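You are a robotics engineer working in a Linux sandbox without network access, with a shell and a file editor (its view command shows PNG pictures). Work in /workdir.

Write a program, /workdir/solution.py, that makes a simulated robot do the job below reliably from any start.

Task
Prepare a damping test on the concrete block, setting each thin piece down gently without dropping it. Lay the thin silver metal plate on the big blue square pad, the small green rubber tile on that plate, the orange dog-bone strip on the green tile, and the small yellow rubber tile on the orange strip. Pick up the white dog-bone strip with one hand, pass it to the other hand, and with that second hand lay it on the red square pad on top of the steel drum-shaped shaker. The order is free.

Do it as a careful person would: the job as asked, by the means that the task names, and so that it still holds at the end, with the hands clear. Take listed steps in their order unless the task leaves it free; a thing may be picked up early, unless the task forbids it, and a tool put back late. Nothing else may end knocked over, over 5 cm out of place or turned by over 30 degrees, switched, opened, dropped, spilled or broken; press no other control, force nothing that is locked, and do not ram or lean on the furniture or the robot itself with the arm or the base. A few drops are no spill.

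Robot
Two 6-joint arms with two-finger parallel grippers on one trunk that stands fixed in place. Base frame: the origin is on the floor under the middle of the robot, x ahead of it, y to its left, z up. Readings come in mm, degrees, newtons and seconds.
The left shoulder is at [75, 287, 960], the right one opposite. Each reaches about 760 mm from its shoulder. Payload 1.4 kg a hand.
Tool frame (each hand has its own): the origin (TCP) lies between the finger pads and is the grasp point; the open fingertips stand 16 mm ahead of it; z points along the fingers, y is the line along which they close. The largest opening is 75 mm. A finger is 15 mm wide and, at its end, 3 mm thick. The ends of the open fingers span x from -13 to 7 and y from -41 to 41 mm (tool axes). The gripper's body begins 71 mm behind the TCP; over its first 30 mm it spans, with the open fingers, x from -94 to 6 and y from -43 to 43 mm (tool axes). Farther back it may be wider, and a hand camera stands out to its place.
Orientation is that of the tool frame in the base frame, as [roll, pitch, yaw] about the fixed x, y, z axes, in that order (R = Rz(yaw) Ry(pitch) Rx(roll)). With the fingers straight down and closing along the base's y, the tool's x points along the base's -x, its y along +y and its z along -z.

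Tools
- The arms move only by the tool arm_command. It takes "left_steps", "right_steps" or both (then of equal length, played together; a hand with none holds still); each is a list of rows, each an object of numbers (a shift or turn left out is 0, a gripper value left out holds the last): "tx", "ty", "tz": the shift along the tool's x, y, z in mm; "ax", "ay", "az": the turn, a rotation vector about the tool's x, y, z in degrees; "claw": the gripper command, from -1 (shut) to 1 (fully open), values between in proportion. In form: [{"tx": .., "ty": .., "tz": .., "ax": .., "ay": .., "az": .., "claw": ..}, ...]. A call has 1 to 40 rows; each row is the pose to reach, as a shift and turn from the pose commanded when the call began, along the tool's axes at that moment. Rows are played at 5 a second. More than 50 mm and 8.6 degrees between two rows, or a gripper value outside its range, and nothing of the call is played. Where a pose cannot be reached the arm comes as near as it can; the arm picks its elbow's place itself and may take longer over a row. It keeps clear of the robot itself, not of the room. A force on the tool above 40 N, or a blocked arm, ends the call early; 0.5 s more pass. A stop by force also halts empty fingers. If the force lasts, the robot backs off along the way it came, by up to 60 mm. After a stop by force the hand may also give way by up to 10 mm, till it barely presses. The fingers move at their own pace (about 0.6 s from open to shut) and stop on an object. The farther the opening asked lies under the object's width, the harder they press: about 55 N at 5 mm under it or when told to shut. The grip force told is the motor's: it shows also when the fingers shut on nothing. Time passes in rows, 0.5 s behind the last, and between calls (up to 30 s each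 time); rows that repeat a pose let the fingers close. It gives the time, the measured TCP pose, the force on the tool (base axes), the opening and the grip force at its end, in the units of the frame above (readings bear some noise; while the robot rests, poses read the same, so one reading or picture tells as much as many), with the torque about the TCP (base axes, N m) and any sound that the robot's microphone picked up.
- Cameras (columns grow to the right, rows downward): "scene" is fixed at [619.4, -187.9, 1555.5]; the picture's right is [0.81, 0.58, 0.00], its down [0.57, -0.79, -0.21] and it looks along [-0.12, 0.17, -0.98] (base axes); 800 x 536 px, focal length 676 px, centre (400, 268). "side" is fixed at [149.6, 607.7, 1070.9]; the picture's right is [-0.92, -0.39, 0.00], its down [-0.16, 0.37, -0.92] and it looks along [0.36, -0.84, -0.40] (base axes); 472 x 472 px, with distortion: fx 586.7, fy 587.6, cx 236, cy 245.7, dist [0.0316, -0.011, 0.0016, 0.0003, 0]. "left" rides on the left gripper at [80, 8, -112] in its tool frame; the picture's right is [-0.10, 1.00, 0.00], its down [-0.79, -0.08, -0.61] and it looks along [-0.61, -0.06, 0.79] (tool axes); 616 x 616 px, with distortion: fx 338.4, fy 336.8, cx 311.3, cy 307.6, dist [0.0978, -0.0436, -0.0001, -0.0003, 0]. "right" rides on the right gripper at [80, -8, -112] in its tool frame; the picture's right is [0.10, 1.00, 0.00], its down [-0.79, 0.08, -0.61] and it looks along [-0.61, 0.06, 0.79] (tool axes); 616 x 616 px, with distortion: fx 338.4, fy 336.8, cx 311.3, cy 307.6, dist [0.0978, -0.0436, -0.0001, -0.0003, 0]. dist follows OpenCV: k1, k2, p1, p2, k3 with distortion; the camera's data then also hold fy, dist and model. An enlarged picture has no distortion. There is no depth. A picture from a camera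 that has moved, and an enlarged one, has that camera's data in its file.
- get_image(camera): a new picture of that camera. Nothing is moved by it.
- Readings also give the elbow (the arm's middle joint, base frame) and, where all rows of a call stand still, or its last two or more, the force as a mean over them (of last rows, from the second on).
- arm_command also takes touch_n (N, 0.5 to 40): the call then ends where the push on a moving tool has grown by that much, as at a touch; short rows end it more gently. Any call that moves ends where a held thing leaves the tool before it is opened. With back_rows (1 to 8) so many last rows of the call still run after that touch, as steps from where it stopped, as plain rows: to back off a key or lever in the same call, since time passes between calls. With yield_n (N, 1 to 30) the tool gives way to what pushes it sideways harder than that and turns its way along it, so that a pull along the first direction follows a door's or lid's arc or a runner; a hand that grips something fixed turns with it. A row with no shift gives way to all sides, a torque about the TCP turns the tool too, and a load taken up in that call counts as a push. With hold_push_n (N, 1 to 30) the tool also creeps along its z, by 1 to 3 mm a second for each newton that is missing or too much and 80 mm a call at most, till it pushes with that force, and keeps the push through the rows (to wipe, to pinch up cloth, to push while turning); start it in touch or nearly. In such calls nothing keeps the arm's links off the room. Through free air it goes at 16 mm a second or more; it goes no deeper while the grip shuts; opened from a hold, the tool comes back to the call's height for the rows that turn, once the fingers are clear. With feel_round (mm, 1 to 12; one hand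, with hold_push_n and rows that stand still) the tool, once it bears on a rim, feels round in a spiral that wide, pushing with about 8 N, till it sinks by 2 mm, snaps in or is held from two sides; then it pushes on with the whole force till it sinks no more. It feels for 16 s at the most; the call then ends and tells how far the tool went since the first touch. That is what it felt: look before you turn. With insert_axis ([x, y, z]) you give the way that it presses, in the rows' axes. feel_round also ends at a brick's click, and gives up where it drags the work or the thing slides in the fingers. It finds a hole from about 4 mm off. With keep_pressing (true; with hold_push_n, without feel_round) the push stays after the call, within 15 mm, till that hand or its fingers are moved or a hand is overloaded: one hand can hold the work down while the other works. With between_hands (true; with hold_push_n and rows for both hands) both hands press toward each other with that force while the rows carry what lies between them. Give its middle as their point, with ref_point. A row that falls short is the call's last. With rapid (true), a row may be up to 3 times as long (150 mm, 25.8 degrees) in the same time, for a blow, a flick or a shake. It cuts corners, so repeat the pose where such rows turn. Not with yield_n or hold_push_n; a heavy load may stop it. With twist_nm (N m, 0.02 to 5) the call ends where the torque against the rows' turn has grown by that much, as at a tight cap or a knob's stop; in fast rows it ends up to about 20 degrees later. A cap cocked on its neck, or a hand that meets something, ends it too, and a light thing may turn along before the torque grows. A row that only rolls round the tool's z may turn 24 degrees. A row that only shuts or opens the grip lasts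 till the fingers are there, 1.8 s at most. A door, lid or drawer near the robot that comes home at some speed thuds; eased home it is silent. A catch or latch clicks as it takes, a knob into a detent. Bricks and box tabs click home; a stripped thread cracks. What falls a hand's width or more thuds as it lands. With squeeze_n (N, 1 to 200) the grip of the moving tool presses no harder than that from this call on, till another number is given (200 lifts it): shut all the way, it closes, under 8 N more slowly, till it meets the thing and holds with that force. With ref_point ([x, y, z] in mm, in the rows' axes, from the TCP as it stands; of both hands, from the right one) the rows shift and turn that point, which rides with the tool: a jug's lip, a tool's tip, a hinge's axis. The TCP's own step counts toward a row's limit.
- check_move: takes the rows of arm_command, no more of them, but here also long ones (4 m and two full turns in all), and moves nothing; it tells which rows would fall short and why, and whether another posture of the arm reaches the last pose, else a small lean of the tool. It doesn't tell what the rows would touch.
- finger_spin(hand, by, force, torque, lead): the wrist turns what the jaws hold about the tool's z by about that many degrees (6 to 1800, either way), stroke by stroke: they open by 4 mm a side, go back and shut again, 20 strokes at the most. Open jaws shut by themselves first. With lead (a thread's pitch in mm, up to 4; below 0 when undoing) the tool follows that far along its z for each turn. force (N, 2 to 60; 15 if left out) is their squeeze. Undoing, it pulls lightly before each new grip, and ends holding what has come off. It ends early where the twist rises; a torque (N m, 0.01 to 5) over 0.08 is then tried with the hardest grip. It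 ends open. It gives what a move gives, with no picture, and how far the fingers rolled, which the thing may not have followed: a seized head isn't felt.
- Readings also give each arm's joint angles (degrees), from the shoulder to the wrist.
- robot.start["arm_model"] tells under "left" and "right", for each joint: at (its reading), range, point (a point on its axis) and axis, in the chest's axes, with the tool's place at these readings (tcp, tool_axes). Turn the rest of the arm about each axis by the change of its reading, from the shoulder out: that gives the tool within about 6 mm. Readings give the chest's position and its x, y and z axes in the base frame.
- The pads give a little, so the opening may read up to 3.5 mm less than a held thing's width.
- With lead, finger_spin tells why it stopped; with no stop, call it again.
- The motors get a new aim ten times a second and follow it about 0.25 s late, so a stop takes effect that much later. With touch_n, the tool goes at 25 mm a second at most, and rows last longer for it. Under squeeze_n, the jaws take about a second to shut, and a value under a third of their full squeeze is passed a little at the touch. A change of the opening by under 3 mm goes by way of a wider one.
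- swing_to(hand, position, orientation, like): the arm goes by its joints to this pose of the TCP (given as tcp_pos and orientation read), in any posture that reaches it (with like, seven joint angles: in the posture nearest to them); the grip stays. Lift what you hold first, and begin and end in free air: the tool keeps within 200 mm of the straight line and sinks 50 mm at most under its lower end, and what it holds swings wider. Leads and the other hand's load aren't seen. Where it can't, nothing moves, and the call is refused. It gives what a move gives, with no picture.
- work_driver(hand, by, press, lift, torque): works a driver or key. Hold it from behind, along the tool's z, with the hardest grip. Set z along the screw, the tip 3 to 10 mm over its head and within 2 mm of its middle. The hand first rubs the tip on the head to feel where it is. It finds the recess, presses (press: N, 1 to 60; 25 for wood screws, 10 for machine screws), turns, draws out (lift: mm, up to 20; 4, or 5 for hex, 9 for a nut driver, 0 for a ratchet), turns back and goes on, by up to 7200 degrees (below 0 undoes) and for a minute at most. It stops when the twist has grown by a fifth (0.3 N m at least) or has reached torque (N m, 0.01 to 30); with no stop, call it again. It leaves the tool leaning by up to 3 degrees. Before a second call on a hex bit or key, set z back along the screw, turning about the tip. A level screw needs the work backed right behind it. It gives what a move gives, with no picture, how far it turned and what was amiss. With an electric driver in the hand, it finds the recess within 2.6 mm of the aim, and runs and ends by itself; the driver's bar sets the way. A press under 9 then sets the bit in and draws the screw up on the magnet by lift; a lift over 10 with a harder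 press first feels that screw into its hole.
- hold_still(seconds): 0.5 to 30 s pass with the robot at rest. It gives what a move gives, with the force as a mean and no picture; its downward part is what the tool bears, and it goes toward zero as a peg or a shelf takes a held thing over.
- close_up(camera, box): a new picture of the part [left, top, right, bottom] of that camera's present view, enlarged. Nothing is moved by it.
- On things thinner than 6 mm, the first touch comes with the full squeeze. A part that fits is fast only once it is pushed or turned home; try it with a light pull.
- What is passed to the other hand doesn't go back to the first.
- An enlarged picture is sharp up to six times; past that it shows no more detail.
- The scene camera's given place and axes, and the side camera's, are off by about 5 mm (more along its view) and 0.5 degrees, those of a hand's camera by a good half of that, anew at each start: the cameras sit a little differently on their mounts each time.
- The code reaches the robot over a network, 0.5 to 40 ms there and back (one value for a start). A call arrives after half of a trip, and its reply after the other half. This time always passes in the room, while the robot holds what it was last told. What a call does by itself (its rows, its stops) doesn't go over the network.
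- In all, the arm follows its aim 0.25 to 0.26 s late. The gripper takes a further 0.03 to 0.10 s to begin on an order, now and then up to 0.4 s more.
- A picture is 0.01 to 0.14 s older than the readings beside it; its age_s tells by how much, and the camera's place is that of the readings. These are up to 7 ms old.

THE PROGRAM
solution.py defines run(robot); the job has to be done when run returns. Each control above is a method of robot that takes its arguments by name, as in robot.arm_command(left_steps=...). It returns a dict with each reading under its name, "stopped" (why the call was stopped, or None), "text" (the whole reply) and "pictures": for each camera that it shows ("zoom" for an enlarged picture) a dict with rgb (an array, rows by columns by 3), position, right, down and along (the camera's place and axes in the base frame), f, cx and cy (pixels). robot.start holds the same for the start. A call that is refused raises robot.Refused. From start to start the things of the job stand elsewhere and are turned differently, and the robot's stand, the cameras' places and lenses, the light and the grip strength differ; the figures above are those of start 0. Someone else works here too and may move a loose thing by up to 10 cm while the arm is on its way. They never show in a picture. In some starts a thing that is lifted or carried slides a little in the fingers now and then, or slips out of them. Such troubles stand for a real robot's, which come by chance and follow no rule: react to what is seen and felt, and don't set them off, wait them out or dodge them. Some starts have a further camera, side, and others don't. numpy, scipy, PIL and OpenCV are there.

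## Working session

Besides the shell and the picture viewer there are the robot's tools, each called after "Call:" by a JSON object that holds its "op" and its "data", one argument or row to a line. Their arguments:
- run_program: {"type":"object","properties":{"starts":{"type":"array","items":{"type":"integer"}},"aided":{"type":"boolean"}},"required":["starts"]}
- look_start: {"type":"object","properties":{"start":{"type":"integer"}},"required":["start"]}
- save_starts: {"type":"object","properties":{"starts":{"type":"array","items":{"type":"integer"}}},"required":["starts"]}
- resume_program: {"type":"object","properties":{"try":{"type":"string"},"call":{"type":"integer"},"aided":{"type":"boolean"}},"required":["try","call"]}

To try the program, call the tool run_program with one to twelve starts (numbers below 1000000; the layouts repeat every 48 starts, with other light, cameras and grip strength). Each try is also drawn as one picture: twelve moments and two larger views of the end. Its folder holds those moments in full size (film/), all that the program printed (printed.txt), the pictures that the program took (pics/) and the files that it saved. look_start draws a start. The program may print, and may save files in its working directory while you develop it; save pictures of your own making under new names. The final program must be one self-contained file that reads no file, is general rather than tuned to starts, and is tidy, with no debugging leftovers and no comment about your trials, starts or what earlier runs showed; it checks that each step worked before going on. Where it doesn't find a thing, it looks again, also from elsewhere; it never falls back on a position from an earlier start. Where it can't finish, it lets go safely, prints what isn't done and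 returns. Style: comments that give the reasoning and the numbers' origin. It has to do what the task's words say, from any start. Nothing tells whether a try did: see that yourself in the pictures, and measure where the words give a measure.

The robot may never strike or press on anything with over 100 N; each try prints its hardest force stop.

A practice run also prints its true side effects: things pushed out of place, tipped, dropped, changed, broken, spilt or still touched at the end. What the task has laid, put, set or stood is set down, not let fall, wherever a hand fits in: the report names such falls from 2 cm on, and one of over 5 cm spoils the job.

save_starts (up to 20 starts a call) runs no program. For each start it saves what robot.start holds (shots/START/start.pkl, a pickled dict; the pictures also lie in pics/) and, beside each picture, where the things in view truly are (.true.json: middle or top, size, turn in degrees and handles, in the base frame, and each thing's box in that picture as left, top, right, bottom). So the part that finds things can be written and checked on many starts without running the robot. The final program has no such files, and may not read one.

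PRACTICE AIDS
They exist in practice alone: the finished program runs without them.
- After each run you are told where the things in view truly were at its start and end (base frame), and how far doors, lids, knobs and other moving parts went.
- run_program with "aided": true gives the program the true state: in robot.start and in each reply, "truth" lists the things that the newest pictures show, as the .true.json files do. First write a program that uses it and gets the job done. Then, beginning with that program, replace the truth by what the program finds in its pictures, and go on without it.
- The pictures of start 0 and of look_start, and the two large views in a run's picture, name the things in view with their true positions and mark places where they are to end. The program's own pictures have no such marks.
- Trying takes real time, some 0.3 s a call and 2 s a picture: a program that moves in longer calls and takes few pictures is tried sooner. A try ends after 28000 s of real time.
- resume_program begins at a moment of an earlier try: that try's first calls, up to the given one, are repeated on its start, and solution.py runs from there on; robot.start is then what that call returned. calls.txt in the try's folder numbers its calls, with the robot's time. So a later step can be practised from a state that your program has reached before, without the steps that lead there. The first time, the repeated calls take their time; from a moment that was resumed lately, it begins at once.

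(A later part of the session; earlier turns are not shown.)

```bash
cd /workdir && sed -n '459,480p' runs/015_start38/trace.txt | cut -c1-200 | sed 's/  */ /g'; grep -h "path least" runs/01[345]*/trace.txt | sed 's/.*least//' | awk '{print $1}' | sort -n | uniq -c | head -24 | tr '\n' ';'; echo; grep -n "path least-\?[0-5] " runs/01[345]*/trace.txt | grep -v "start38\|start34" | cut -c1-90
```

```text
[315 889.4] == hunt green
[315 889.4] path least37 0.6s
[316 895.8] move r len557 miss[ 1.7 0.4 -2.6][0. 0.5 0.2] F[ 0.4 1.6 -0.7] w39.9
[317 895.8] look131S - re1.0/0.9 bl1.0/1.0 ye0.8/1.0 or1.0/1.0 wh1.0/1.0 pl0.8/1.0 bo1.0/0.4 1.6s
[318 895.8] look132S - re0.7/0.9 bl0.9/1.0 ye0.9/1.0 or0.9/1.0 wh0.9/1.0 pl0.9/1.0 bo1.0/0.6 1.7s
[318 895.8] path least50 0.3s
[319 904.0] move r len403 miss[0.7 0.1 1.8][-0.1 -0.1 0.2] F[ 0.3 -0.8 1.5] w39.9
[320 904.0] look133S r bl1.0/1.0 ye1.0/1.0 or1.0/1.0 wh1.0/0.2 pl0.8/1.0 bo1.0/0.5 tip[ 333.1 -280.6 655.7] d[-3.6 4.4 -1.7 -0.7 0.1 0.2] 1.0s
[320 904.0] path least-4 4.0s
[321 911.6] move r len396 miss[133.5 97.9 64.2][18. -1.4 40.9] F[ 1.5 1.5 -1.2] w39.9
[322 911.6] look134S r bl1.0/1.0 ye0.8/1.0 or1.0/0.8 wh0.5/1.0 pl1.0/1.0 bo1.0/0.3 tip[ 294.2 -389.5 716. ] d[-0.3 0.1 -1.2 -0.4 0.6 0.4] 2.7s
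[322 911.6] path least7 0.3s
[323 911.6] PRINT Setback: row 6 steps farther than a row can; nothing moved.
[323 911.6] == hunt green
[323 911.6] path least3 0.6s
[324 911.6] PRINT Setback: row 5 steps farther than a row can; nothing moved.
[324 911.6] == hunt green
[324 911.6] path least3 0.5s
[325 911.6] PRINT Setback: row 5 steps farther than a row can; nothing moved.
[325 911.6] == hunt green
[325 911.6] path least3 0.7s
[326 911.6] PRINT Setback: row 5 steps farther than a row can; nothing moved.
      2 -4;      2 -3;      2 0;      1 1;     13 3;      3 4;      8 5;     11 6;     13 7;      6 8;      4 9;      3 10;      4 11;      4 12;      1 13;      5 14;      6 15;     31 16;     18 17;     16 18;      7 19;      9 20;     12 21;      5 22;
runs/013_start15/trace.txt:144:[124 237.2]   path least4 0.2s
runs/013_start16/trace.txt:162:[143 271.4]   path least5 0.0s
runs/013_start2/trace.txt:154:[136 254.6]   path least5 0.5s
runs/013_start4/trace.txt:122:[102 203.4]   path least4 0.2s
runs/013_start8/trace.txt:146:[126 245.0]   path least4 0.6s
runs/014_start18/trace.txt:123:[ 99 197.6]   path least5 0.5s
runs/014_start21/trace.txt:140:[114 221.6]   path least5 0.2s
runs/014_start23/trace.txt:153:[124 235.3]   path least5 0.2s
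runs/014_start24/trace.txt:158:[128 241.8]   path least5 0.3s
runs/014_start9/trace.txt:164:[136 253.9]   path least5 0.0s
runs/015_start28/trace.txt:155:[128 242.2]   path least5 0.0s
runs/015_start29/trace.txt:166:[139 267.0]   path least3 0.2s
runs/015_start36/trace.txt:148:[122 237.4]   path least-3 0.6s
```

```bash
cd /workdir && grep -n "==\|TROUBLE\|!!" runs/015_start31/trace.txt | cut -c1-150 | sed -n '4,60p'; grep -n "TROUBLE" -B8 runs/015_start36/trace.txt | cut -c1-250| sed 's/  */ /g'
```

```text
53:[ 43  89.6] == pick  plate right {'heading': 180.0, 'along': 0.0, 'tilt': 20.0, 'lean': 0.0, 'skew': 0.0}
57:[ 45  97.1] == pick  plate right {'heading': 180.0, 'along': 0.0, 'tilt': 45.0, 'lean': 0.0, 'skew': 0.0}
69:[ 56 114.6] TROUBLE the fingers shut to 0 mm on the plate piece
74:[ 59 118.5] == pick  plate right {'heading': 180.0, 'along': -7.0, 'tilt': 40.0, 'lean': 0.0, 'skew': 0.0}
86:[ 69 132.6] TROUBLE the fingers shut to 0 mm on the plate piece
91:[ 72 137.0] == pick  plate right {'heading': 180.0, 'along': 0.0, 'tilt': 40.0, 'lean': 0.0, 'skew': 10.0}
108:[ 88 160.3] == lay plate right
124:[102 183.0] == pick  green right {'heading': 90.0, 'along': 0.0, 'tilt': 20.0, 'lean': 0.0, 'skew': 0.0}
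135:[111 201.6] == lay green right
150:[124 224.4] == pick  orange left {'heading': 0.0, 'along': -16.0, 'tilt': 20.0, 'lean': -16.0, 'skew': 0.0}
164:[135 247.7] == lay orange left
178:[147 272.9] == pick  yellow right {'heading': 0.0, 'along': -7.0, 'tilt': 50.0, 'lean': 0.0, 'skew': 0.0}
188:[154 289.1] TROUBLE the yellow piece is not to be seen in its place
193:[157 293.5] == pick  yellow right {'heading': 0.0, 'along': -7.0, 'tilt': 55.0, 'lean': 0.0, 'skew': 0.0}
201:[163 303.1] TROUBLE the yellow piece is not to be seen in its place
206:[166 307.5] == pick  yellow right {'heading': 0.0, 'along': -7.0, 'tilt': 60.0, 'lean': 0.0, 'skew': 0.0}
212:[170 314.2] TROUBLE the yellow piece is not to be seen in its place
217:[173 318.6] == pick  yellow right {'heading': 0.0, 'along': 0.0, 'tilt': 50.0, 'lean': 0.0, 'skew': -10.0}
228:[181 330.1] TROUBLE the yellow piece is not to be seen in its place
233:[184 334.5] == pick  yellow right {'heading': 0.0, 'along': 0.0, 'tilt': 55.0, 'lean': 0.0, 'skew': -10.0}
244:[193 348.0] == lay yellow right
267:[214 378.9] == finish 
83-[ 68 137.5] == pick green left {'heading': 270.0, 'along': 0.0, 'tilt': 25.0, 'lean': 0.0, 'skew': 0.0}
84-[ 68 137.5] path least15 0.4s
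85-[ 69 144.7] move r len556 miss[-1.4 0. -2.6][ 0.1 0.5 -0.2] F[-0.7 0.2 -0.9] w39.7
86-[ 69 144.7] path least43 0.0s
87-[ 70 148.9] move l len458 miss[ 1. -0.5 1.5][-0.1 -0.2 -0. ] F[ 0.8 -0.9 -1.9] w56.7
88-[ 71 148.9] look24S l gr1.0/1.0 ye0.9/1.0 or0.9/0.8 bo0.8/0.2 tip[427.3 148.9 611. ] d[-0.6 -0.7 -0.5 0.2 -0.3 0. ] 0.8s
89-[ 72 151.9] move l len34 miss[ 0.2 -0.6 0.1][ 0.2 -0.2 -0.2] F[-0.9 -0.2 -1.7] w56.7
90-[ 73 151.9] look25 l gr0.0/1.0 ye0.9/0.7 or0.9/0.6 bo0.8/0.2 tip[427. 147.8 576.4] d[ 0.2 -0.3 0.5 -0.1 0.1 0.1] 0.3s
91:[ 73 151.9] TROUBLE the green piece is not to be seen in its place
```

```bash
cd /workdir && sed -n '53,107p;178,266p' runs/015_start31/trace.txt | grep -v "path least\|PRINT" | cut -c1-235 | sed 's/  */ /g'
```

```text
[ 43 89.6] == pick plate right {'heading': 180.0, 'along': 0.0, 'tilt': 20.0, 'lean': 0.0, 'skew': 0.0}
[ 44 97.1] move r len605 miss[1.7 0.8 1.6][-0.3 -0.2 0.1] F[-0.7 -0.2 0.4] w43.0
[ 45 97.1] look16S r pl0.9/1.0 bo1.0/0.3 tip[ 579. -158.2 593.1] d[-2.9 0.7 -0.6 -0.1 -0.2 0.1] pl->[ 658.7 -182.4 550. ][-82.4 3.7 -0. 0. -0. -1.4] 2.3s
[ 45 97.1] == pick plate right {'heading': 180.0, 'along': 0.0, 'tilt': 45.0, 'lean': 0.0, 'skew': 0.0}
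[ 46 102.3] move r len99 miss[ 1.5 -1. 2.6][-0. -0.1 0.2] F[ 4.1 1.8 -2.2] w43.0
[ 47 102.3] look17S r pl0.8/1.0 bo1.0/0.3 tip[ 627.3 -174.6 591.9] d[ 0.7 0.2 -0. 0. -0. 0. ] 0.7s
[ 48 105.8] move r len44 miss[-2.1 1.5 -2.9][-0.1 0.6 -0.1] F[ 7.9 3.1 -4.7] w43.0
[ 49 105.8] look18 r pl0.7/1.0 bo0.9/0.2 tip[ 652.6 -181.7 555.2] d[ 0.8 -2. 0.4 0.1 0.1 -0. ] 0.4s
[ 50 108.1] move r len4 miss[-0.5 0.1 -1.2][-0.1 -0. -0. ] F[-0.5 -0.3 1.7] w43.0
[ 51 110.3] move r len7 miss[-1.4 -1.5 -0.6][ 0.2 0.3 -0.1] F[-6.7 -2.3 4.8] w43.0
[ 53 112.1] touch r borne True calls3 miss[ 0.4 -0.7 -1.2] F[-7.5 -1.4 7.5]
[ 54 112.9] relax r by[ 1.5 -0.4 1.1] lag[ 0.2 0.6 -1.2 0.3 -0.9 -0.2]
[ 55 112.9] look19 r pl0.7/1.0 bo0.9/0.2 tip[ 658. -181.3 550.6] d[-0.8 0.9 -0.2 -0. -0.1 0. ] 0.5s
[ 56 114.6] grip r 0 -> 0.1 38.7N moved[2.8 0.6 1.2]
[ 56 114.6] TROUBLE the fingers shut to 0 mm on the plate piece
[ 57 115.7] grip r 12.1 -> 12.0 0.0N moved[0. 0.3 0.1]
[ 58 118.5] move r len40 miss[-2.8 -2.1 -5.5][ 0.1 0.3 -0.1] F[-7.4 -2. 4. ] w12.0
[ 59 118.5] look20S r pl0.8/1.0 bo1.0/0.2 tip[ 658.8 -182.8 587.1] d[-1.3 0. 0.2 -0.1 -0.2 0.1] pl->[ 661. -178.9 550. ][-1.1 -3.9 0. -0. -0. -0.6] 1.0s
[ 59 118.5] == pick plate right {'heading': 180.0, 'along': -7.0, 'tilt': 40.0, 'lean': 0.0, 'skew': 0.0}
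[ 60 121.5] move r len27 miss[ 1.4 -0.2 -0.8][-0. -0.2 0.1] F[0.8 1.2 0.6] w43.1
[ 61 121.5] look21S r pl0.7/1.0 bo1.0/0.2 tip[ 643.9 -205. 588.7] d[ 0.2 -0. 0.4 0. -0. 0. ] 0.9s
[ 62 124.9] move r len42 miss[ 0. -0.9 -0.1][ 0.1 0.1 -0.2] F[ 2.5 1.1 -0.8] w43.1
[ 63 124.9] look22 r pl0.6/1.0 bo0.9/0.2 tip[ 649.8 -178.9 558.2] d[ 0.3 -2.2 0.3 0.2 0.1 0.1] 0.5s
[ 64 127.2] move r len3 miss[-0.1 -0.1 -0.4][ 0.1 0.3 -0.1] F[-3.9 -1.9 -0.1] w43.1
[ 65 129.1] move r len8 miss[-0.6 -0.8 0.2][ 0.2 -0.1 0.1] F[-6.9 -2.4 5.4] w43.1
[ 66 130.0] touch r borne True calls2 miss[-0.2 -0.5 -0.1] F[-9.1 -2.7 7.3]
[ 67 130.8] relax r by[2.3 0.2 2.4] lag[ 0.4 -1.8 0.9 -0.1 -0.8 0.2]
[ 68 130.8] look23 r pl0.6/1.0 bo0.9/0.2 tip[ 652.9 -176.4 553. ] d[-0.8 -0.4 -0.3 0.1 -0. 0. ] 0.5s
[ 69 132.6] grip r 0 -> 0.2 36.8N moved[ 0.7 -0.3 -0.2]
[ 69 132.6] TROUBLE the fingers shut to 0 mm on the plate piece
[ 70 134.3] grip r 12.2 -> 12.0 0.1N moved[-0.1 -0.1 -0.2]
[ 71 137.0] move r len40 miss[-2.2 -0.9 -2.9][ 0.2 0.3 -0.2] F[ 4.7 1.8 -2.6] w12.0
[ 72 137.0] look24S r pl1.0/1.0 bo1.0/0.2 tip[ 650.6 -177.2 589.5] d[ 0.5 -0.1 -0.3 0. 0. -0. ] 0.9s
[ 72 137.0] == pick plate right {'heading': 180.0, 'along': 0.0, 'tilt': 40.0, 'lean': 0.0, 'skew': 10.0}
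[ 73 140.0] move r len41 miss[1.7 0.9 1.9][-0. -0.4 0.2] F[-5.1 -0.9 2.7] w42.8
[ 74 140.0] look25S r pl0.7/1.0 bo1.0/0.2 tip[ 657.6 -206.5 592.1] d[-0.7 1.5 0. -0.2 -0.1 -0.1] 0.9s
[ 75 143.3] move r len43 miss[1.4 0.5 3.1][-0. -0.1 -0.2] F[ 2.8 0.2 -2.9] w42.8
[ 76 143.3] look26 r pl0.6/1.0 bo0.9/0.2 tip[ 658.4 -181. 560.9] d[ 0.8 -2. 0.7 0.1 0.1 0.1] 0.5s
[ 77 145.5] move r len3 miss[3.2 0.2 4.1][-0.1 -0.4 -0. ] F[-2.9 -1.3 3.1] w42.8
[ 78 147.3] move r len5 miss[-0.6 -1.5 -1.2][0.1 0.2 0.3] F[ 9.4 2.8 -6.7] w42.8
[ 79 149.0] move r len2 miss[-3.1 -1.4 -3.9][ 0.2 0.3 -0.1] F[-3.7 -1. 1.7] w42.8
[ 80 150.7] move r len5 miss[-2.2 -1.1 -2.6][ 0.1 0.1 -0.1] F[-1.8 -0.9 1.1] w42.8
[ 81 153.1] move r len6 miss[-3.6 -1.3 -0.3][ 0.3 0.7 -0.2] F[-8.1 -1.9 6.9] w42.7
[ 83 154.9] touch r borne True calls3 miss[-3.6 -1. -0.8] F[-9.6 -2.6 9.8]
[ 84 155.6] relax r by[ 2.4 -0.1 2.1] lag[ 0.3 -1.1 0.5 0.9 -0.7 0.2]
[ 85 155.6] look27 r pl0.5/1.0 bo0.9/0.2 tip[ 656.1 -178.9 551.2] d[ 0.2 1.3 -0.4 -0.1 -0.1 -0. ] 0.3s
[ 86 157.6] grip r 0 -> 28.4 50.1N moved[ 2.9 1.8 -1.2]
[ 87 160.3] move r len30 miss[-3. 0.2 -2.6][-0. 0.6 -0.2] F[ 6. 1.4 -4. ] w28.4
[ 88 160.3] look28 r bo1.0/0.1 *pl0.8/0.8 tip[ 656.1 -176.6 577.4] d[-0. -0. 0. -0. -0. -0.] dhold[-1.5 0. 0.1 0.1 -0.8 0. ] off[ 177. -123. 7.4] lev[1.2 0.1] 0.4s
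[147 272.9] == pick yellow right {'heading': 0.0, 'along': -7.0, 'tilt': 50.0, 'lean': 0.0, 'skew': 0.0}
[148 278.0] move l len446 miss[-0.9 -0.1 0.5][ 0. -0.2 0. ] F[-3.2 1.2 -2. ] w17.7
[149 282.6] move r len538 miss[-0. -0.1 -0.4][-0.1 0.1 0.1] F[-1.2 -1. 0.4] w57.1
[150 282.6] look49S r bl0.9/0.3 ye0.9/0.8 gr0.7/0.8 or0.9/1.0 bo0.8/0.1 tip[501.1 -19.8 630.7] d[-0.9 0.2 0.8 -0. 0.2 0. ] 1.2s
[151 286.1] move r len44 miss[-0.5 0.4 0.6][-0.1 -0.1 -0.2] F[ 0. -0.2 -0.2] w57.1
[152 286.1] look50 r bl0.9/0.3 ye0.9/0.6 pl0.6/0.2 gr0.5/0.7 or0.9/1.0 bo1.0/0.1 tip[522.6 0.4 598.4] d[ 0.5 -1.1 0.2 0.1 0.1 -0. ] 0.4s
[153 289.1] move r len22 miss[ 0.4 -0.1 -0.1][-0.2 -0.1 -0.1] F[-0.2 0. -0.5] w57.1
[154 289.1] look51 r bl0.8/0.4 pl0.8/0.4 gr0.8/0.4 or1.0/1.0 tip[522.8 1.1 575. ] d[ 0.1 0.5 0.4 0.2 0. -0.1] 0.4s
[154 289.1] TROUBLE the yellow piece is not to be seen in its place
[155 290.8] grip r 69.1 -> 69.1 0.0N moved[-0.2 0.4 0.2]
[156 293.5] move r len40 miss[2.2 0.8 0.5][ 0. -0.3 -0.1] F[ 1.4 0.8 -0.9] w69.1
[157 293.5] look52S r bl0.8/0.2 ye0.9/0.8 gr0.8/0.5 or1.0/1.0 bo0.7/0.1 tip[524.5 2.3 615.7] d[-0.7 -0.1 -0.1 -0. -0.1 -0. ] 1.1s
[157 293.5] == pick yellow right {'heading': 0.0, 'along': -7.0, 'tilt': 55.0, 'lean': 0.0, 'skew': 0.0}
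[158 296.9] move r len36 miss[ 0.4 0.7 -0.1][-0. -0. -0.2] F[-0.5 -0.7 1.6] w57.2
[159 296.9] look53S r bl0.9/0.3 ye0.9/0.7 gr0.5/0.8 or0.9/1.0 bo1.0/0.2 tip[501.1 -19.2 631.2] d[-0.6 0.7 -0.4 -0.1 -0. -0. ] 0.7s
[160 300.0] move r len44 miss[1.1 0.6 0.9][ 0. -0.2 -0.1] F[ 0.1 0.4 -1.9] w57.2
[161 300.0] look54 r bl0.9/0.3 ye0.6/0.5 pl0.5/0.3 gr0.6/0.6 or1.0/1.0 bo0.7/0.1 tip[524.6 0.6 598.4] d[ 1.1 -1.1 0.2 0.1 0.1 0. ] 0.6s
[162 303.1] move r len22 miss[ 0.1 -0.4 -0.1][ 0.1 -0. -0.1] F[-0.9 0. -0.5] w57.2
[163 303.1] look55 r bl0.6/0.6 pl0.9/0.4 gr0.8/0.8 or0.8/0.8 tip[523.7 0.5 575.1] d[ 0.1 -0.1 0.3 0. 0. -0. ] 0.5s
[163 303.1] TROUBLE the yellow piece is not to be seen in its place
[164 304.8] grip r 69.2 -> 69.1 0.1N moved[-0.3 0.3 0.1]
[165 307.5] move r len40 miss[0.9 0.4 0.3][ 0. -0.2 -0.1] F[ 0.2 0.2 -0.2] w69.1
[166 307.5] look56S r bl0.8/0.2 ye0.9/0.7 gr0.5/0.5 or1.0/1.0 bo0.9/0.2 tip[523.9 1.1 615.8] d[-0.7 -0.2 -0.2 0. -0. 0. ] 1.0s
[166 307.5] == pick yellow right {'heading': 0.0, 'along': -7.0, 'tilt': 60.0, 'lean': 0.0, 'skew': 0.0}
[167 310.8] move r len34 miss[1.3 1. 1.7][ 0.1 -0.2 0. ] F[ 1. -0.3 -0.6] w57.0
[168 310.8] look57S r bl0.9/0.2 ye0.9/0.6 gr0.6/0.5 or0.9/1.0 bo1.0/0.2 tip[502.3 -17.9 632.7] d[-0.5 0.8 -0.1 -0.1 -0. -0. ] 1.0s
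[169 314.2] move r len44 miss[-0.5 0.2 -1.6][ 0.1 0.3 -0. ] F[ 0.2 0.4 -0.5] w57.0
[170 314.2] look58 r bl0.9/0.3 pl0.8/0.3 gr0.8/0.5 or1.0/1.0 tip[523.1 0. 595.9] d[ 1.2 -1. 0.2 0.1 0.1 0.1] 0.4s
[170 314.2] TROUBLE the yellow piece is not to be seen in its place
[171 315.8] grip r 69.0 -> 69.1 0.0N moved[ 0.9 -0.1 0.4]
[172 318.6] move r len40 miss[ 0.2 -0. -0.7][ 0. -0.1 -0. ] F[ 0.4 -0.4 0.2] w69.1
[173 318.6] look59S r bl0.3/0.1 ye0.9/0.8 gr0.6/0.4 or1.0/1.0 bo0.9/0.1 tip[524. 0.1 636.1] d[-0.9 0.2 0.1 -0. -0.1 -0. ] 0.7s
[173 318.6] == pick yellow right {'heading': 0.0, 'along': 0.0, 'tilt': 50.0, 'lean': 0.0, 'skew': -10.0}
[174 321.4] move r len56 miss[-1.6 -0.2 -0.4][0. 0.2 0.2] F[ 3.5 1.6 -2.8] w57.0
[175 321.4] look60S r bl0.9/0.3 ye1.0/0.8 gr0.7/0.9 or0.9/1.0 bo0.9/0.2 tip[518.5 -36.7 630.6] d[ 0.1 -0.5 -0.4 0. 0. 0.1] 1.0s
[176 324.4] move r len46 miss[ 1. -1. 1.5][ 0.1 0.1 -0.2] F[ 1.9 1.5 -2.9] w57.0
[177 324.4] look61S r ye0.9/0.9 gr0.8/0.5 or0.9/0.9 tip[527.6 6.3 616.3] d[ 0.7 1.2 0.3 -0.2 0. -0. ] 0.6s
[178 327.0] move r len17 miss[-1.1 -0.3 0.1][ 0.1 0.2 -0.1] F[ 0. -0.7 -0.6] w57.0
[179 327.0] look62 r bl0.9/0.2 ye0.9/0.6 gr0.5/0.8 or1.0/0.9 bo0.8/0.1 tip[527.3 5.5 598.9] d[ 0. -0.8 -0.1 0. -0. -0.1] 0.5s
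[180 330.1] move r len23 miss[-0. 0.5 0.1][-0. -0.1 -0. ] F[ 2.6 1.5 -3. ] w57.0
[181 330.1] look63 r bl0.7/0.2 ye0.6/0.1 pl0.6/0.4 gr0.7/0.5 or0.9/0.9 tip[527.9 6.9 575.2] d[ 0.4 -0. 0.6 0.1 -0. -0. ] 0.5s
[181 330.1] TROUBLE the yellow piece is not to be seen in its place
[182 331.8] grip r 69.0 -> 69.3 0.1N moved[ 0.1 0. -0.1]
[183 334.5] move r len40 miss[ 0.7 1.1 -0.2][ 0. -0.2 -0.1] F[ 0.1 -0.7 -2.3] w69.3
[184 334.5] look64S r ye0.9/0.9 gr0.8/0.5 or0.9/0.9 tip[528.6 8.1 615.3] d[-1. -0.1 -0. -0. -0.1 0. ] 1.1s
[184 334.5] == pick yellow right {'heading': 0.0, 'along': 0.0, 'tilt': 55.0, 'lean': 0.0, 'skew': -10.0}
[185 337.9] move r len36 miss[0.4 1.3 0.8][-0.2 0. 0.1] F[ 1.5 -0.3 1.6] w57.0
[186 337.9] look65S r bl0.8/0.2 ye0.9/0.8 gr0.6/0.6 or1.0/1.0 bo0.8/0.2 tip[503.6 -8.4 632.1] d[-0.4 0.4 -0.2 -0.1 -0.1 0. ] 0.8s
[187 341.0] move r len44 miss[-0.3 0.3 -0.3][ 0. -0. 0.1] F[ 0.5 0.3 -0.3] w57.0
[188 341.0] look66 r bl1.0/0.2 ye0.7/0.6 pl0.6/0.3 gr0.6/0.6 or1.0/0.9 bo0.8/0.1 tip[527.9 6.4 597.6] d[ 0.7 -0.1 -0.2 0. 0.1 -0. ] 0.5s
[189 344.1] move r len22 miss[ 0.2 0.1 -0.3][0.1 0.1 0.1] F[ 1.5 0.5 -0.9] w57.0
[190 344.1] look67 r bl1.0/0.2 ye0.9/0.3 pl1.0/0.4 gr0.8/0.8 or0.9/0.7 tip[529. 7.1 574.8] d[0.4 0.2 0.4 0. 0. 0. ] 0.4s
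[191 345.7] grip r 0 -> 43.2 50.0N moved[0.2 0.2 0.5]
[192 348.0] move r len30 miss[-2.8 -1.3 -3.7][-0. 0.6 0.1] F[-0.2 -0.8 -0.3] w43.2
[193 348.0] look68 r bl0.9/0.2 pl0.6/0.1 gr0.6/0.6 or0.8/0.9 bo0.5/0.1 *ye0.8/1.0 tip[526. 5.4 601.4] d[-0. -0.6 -0.3 0. -0. 0. ] dhold[ 2.2 0.1 0.1 0.2 0.3 -0.2] off[41.2 58.5 4.2] lev[-0.8 0.3] 0.4s
[193 348.0] == lay yellow right
[194 354.6] move r len361 miss[-2.2 0.9 -1.1][-0.1 0.5 -0.2] F[-0.9 -2.5 -0.8] w43.2
[195 354.6] look69S r bl1.0/0.7 pl0.9/0.3 gr0.8/0.8 or1.0/1.0 bo1.0/0.2 *ye0.9/1.0 tip[482.2 -47. 626.2] d[-0.2 -0.6 -0.1 0.1 -0.1 0.2] dhold[ 0.9 0. 0. -0.1 -0.1 0. ] off[-2.3 0.7 29. ] lev[-0.3 -0.2] 1.0s
[196 357.7] move r len22 miss[ 0.3 1.7 -0.4][-0.2 0.2 0.1] F[ 1.1 1.5 -0.1] w43.2
[197 357.7] look70 r bl1.0/0.7 pl0.8/0.2 gr0.7/0.6 or0.9/0.7 bo0.9/0.1 *ye1.0/1.0 tip[484.4 -45.4 603.2] d[ 0.5 0.1 -0.2 -0. -0. 0. ] dhold[ 0.5 0. 0.1 -0. -0.4 0. ] off[0.3 2.1 6.2] lev[0.2 0.3] 0.4s
[198 359.9] move r len2 miss[-2.1 0.2 -0.5][ 0.2 0.3 -0.2] F[-0.6 -1.6 -0.2] w43.2
[199 361.6] move r len2 miss[-2. -0.9 -1.5][ 0.1 0.2 -0.1] F[-4. -5. 2.9] w43.2
[200 363.3] move r len3 miss[-1.5 -0.6 -1.1][ 0. 0.1 -0.3] F[-0.9 -2.2 0.7] w43.2
[201 365.0] move r len4 miss[2.7 1.4 0.6][-0.2 -0. 0.8] F[-0.7 0. 1.2] w43.2
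[202 366.0] touch r borne True calls2 miss[ 2.4 1.1 -0.2] F[-3.8 -3.6 5.2]
[203 366.7] relax r by[1.4 2.7 0.8] lag[ 0.1 -2.3 -1.6 -0.6 -1.7 0.6]
[204 366.7] look71 r bl1.0/0.7 pl0.9/0.2 gr0.6/0.6 or0.9/0.5 *ye0.9/1.0 tip[487.8 -43.4 597.7] d[-0.4 -0.1 0.1 0. -0.1 0. ] dhold[ 0.3 0. 0.2 0.1 -0.6 0. ] off[3.9 3.8 0.8] lev[0.8 1.4] 0.5s
[205 369.0] move r len8 miss[-0.7 -0.4 -0.4][ 0.2 0.2 -0.1] F[-1.3 -1.5 0.9] w43.2
[206 369.0] look72 r bl1.0/0.7 pl0.8/0.2 gr0.7/0.7 or0.9/0.7 bo0.9/0.1 *ye1.0/0.9 tip[482.7 -46.7 603.2] d[ 0.3 0.1 -0.3 -0. -0. 0. ] dhold[-0.2 0. 0.3 0. -0.3 -0. ] off[-1.3 0.6 6.6] lev[ 0.2 -0. ] 0.4s
[207 371.1] move r len2 miss[-0.7 0.3 -0.7][-0.1 0.1 0.2] F[ 2.3 3.3 -2.3] w43.2
[208 372.8] move r len4 miss[ 0.1 -0.7 0.7][ 0. -0.1 -0.1] F[-4.3 -3.9 4.7] w43.2
[209 373.8] touch r borne True calls2 miss[ 0.9 -0.6 0.6] F[-2.5 -1.9 3.3]
[210 374.5] relax r by[0.8 0.2 0.6] lag[ 0. -2.4 -1.5 -0.7 -2.1 0.1]
[211 374.5] look73 r bl1.0/0.7 pl0.9/0.2 gr0.6/0.7 or1.0/0.5 *ye0.9/0.9 tip[484.6 -46.7 597.3] d[ 0.8 -0.2 -0.5 -0. -0.1 -0. ] dhold[-0.1 0. 0. -0. 0. -0. ] off[0.5 0.7 0.7] lev[0.5 0. ] 0.5s
[212 376.1] grip r 54 -> 54.3 0.1N moved[-0.1 -1. 0.1]
[213 378.9] move r len40 miss[0.6 1.1 0.8][-0.3 -0. 0.3] F[ 1.5 2.2 -0.7] w54.3
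[214 378.9] look74S r bl1.0/0.3 pl0.9/0.3 gr0.9/0.4 or1.0/0.5 ye0.9/1.0 bo0.9/0.2 tip[485.2 -46. 638.7] d[-0.7 0.1 -0.3 -0. -0. 0.1] 0.9s
```

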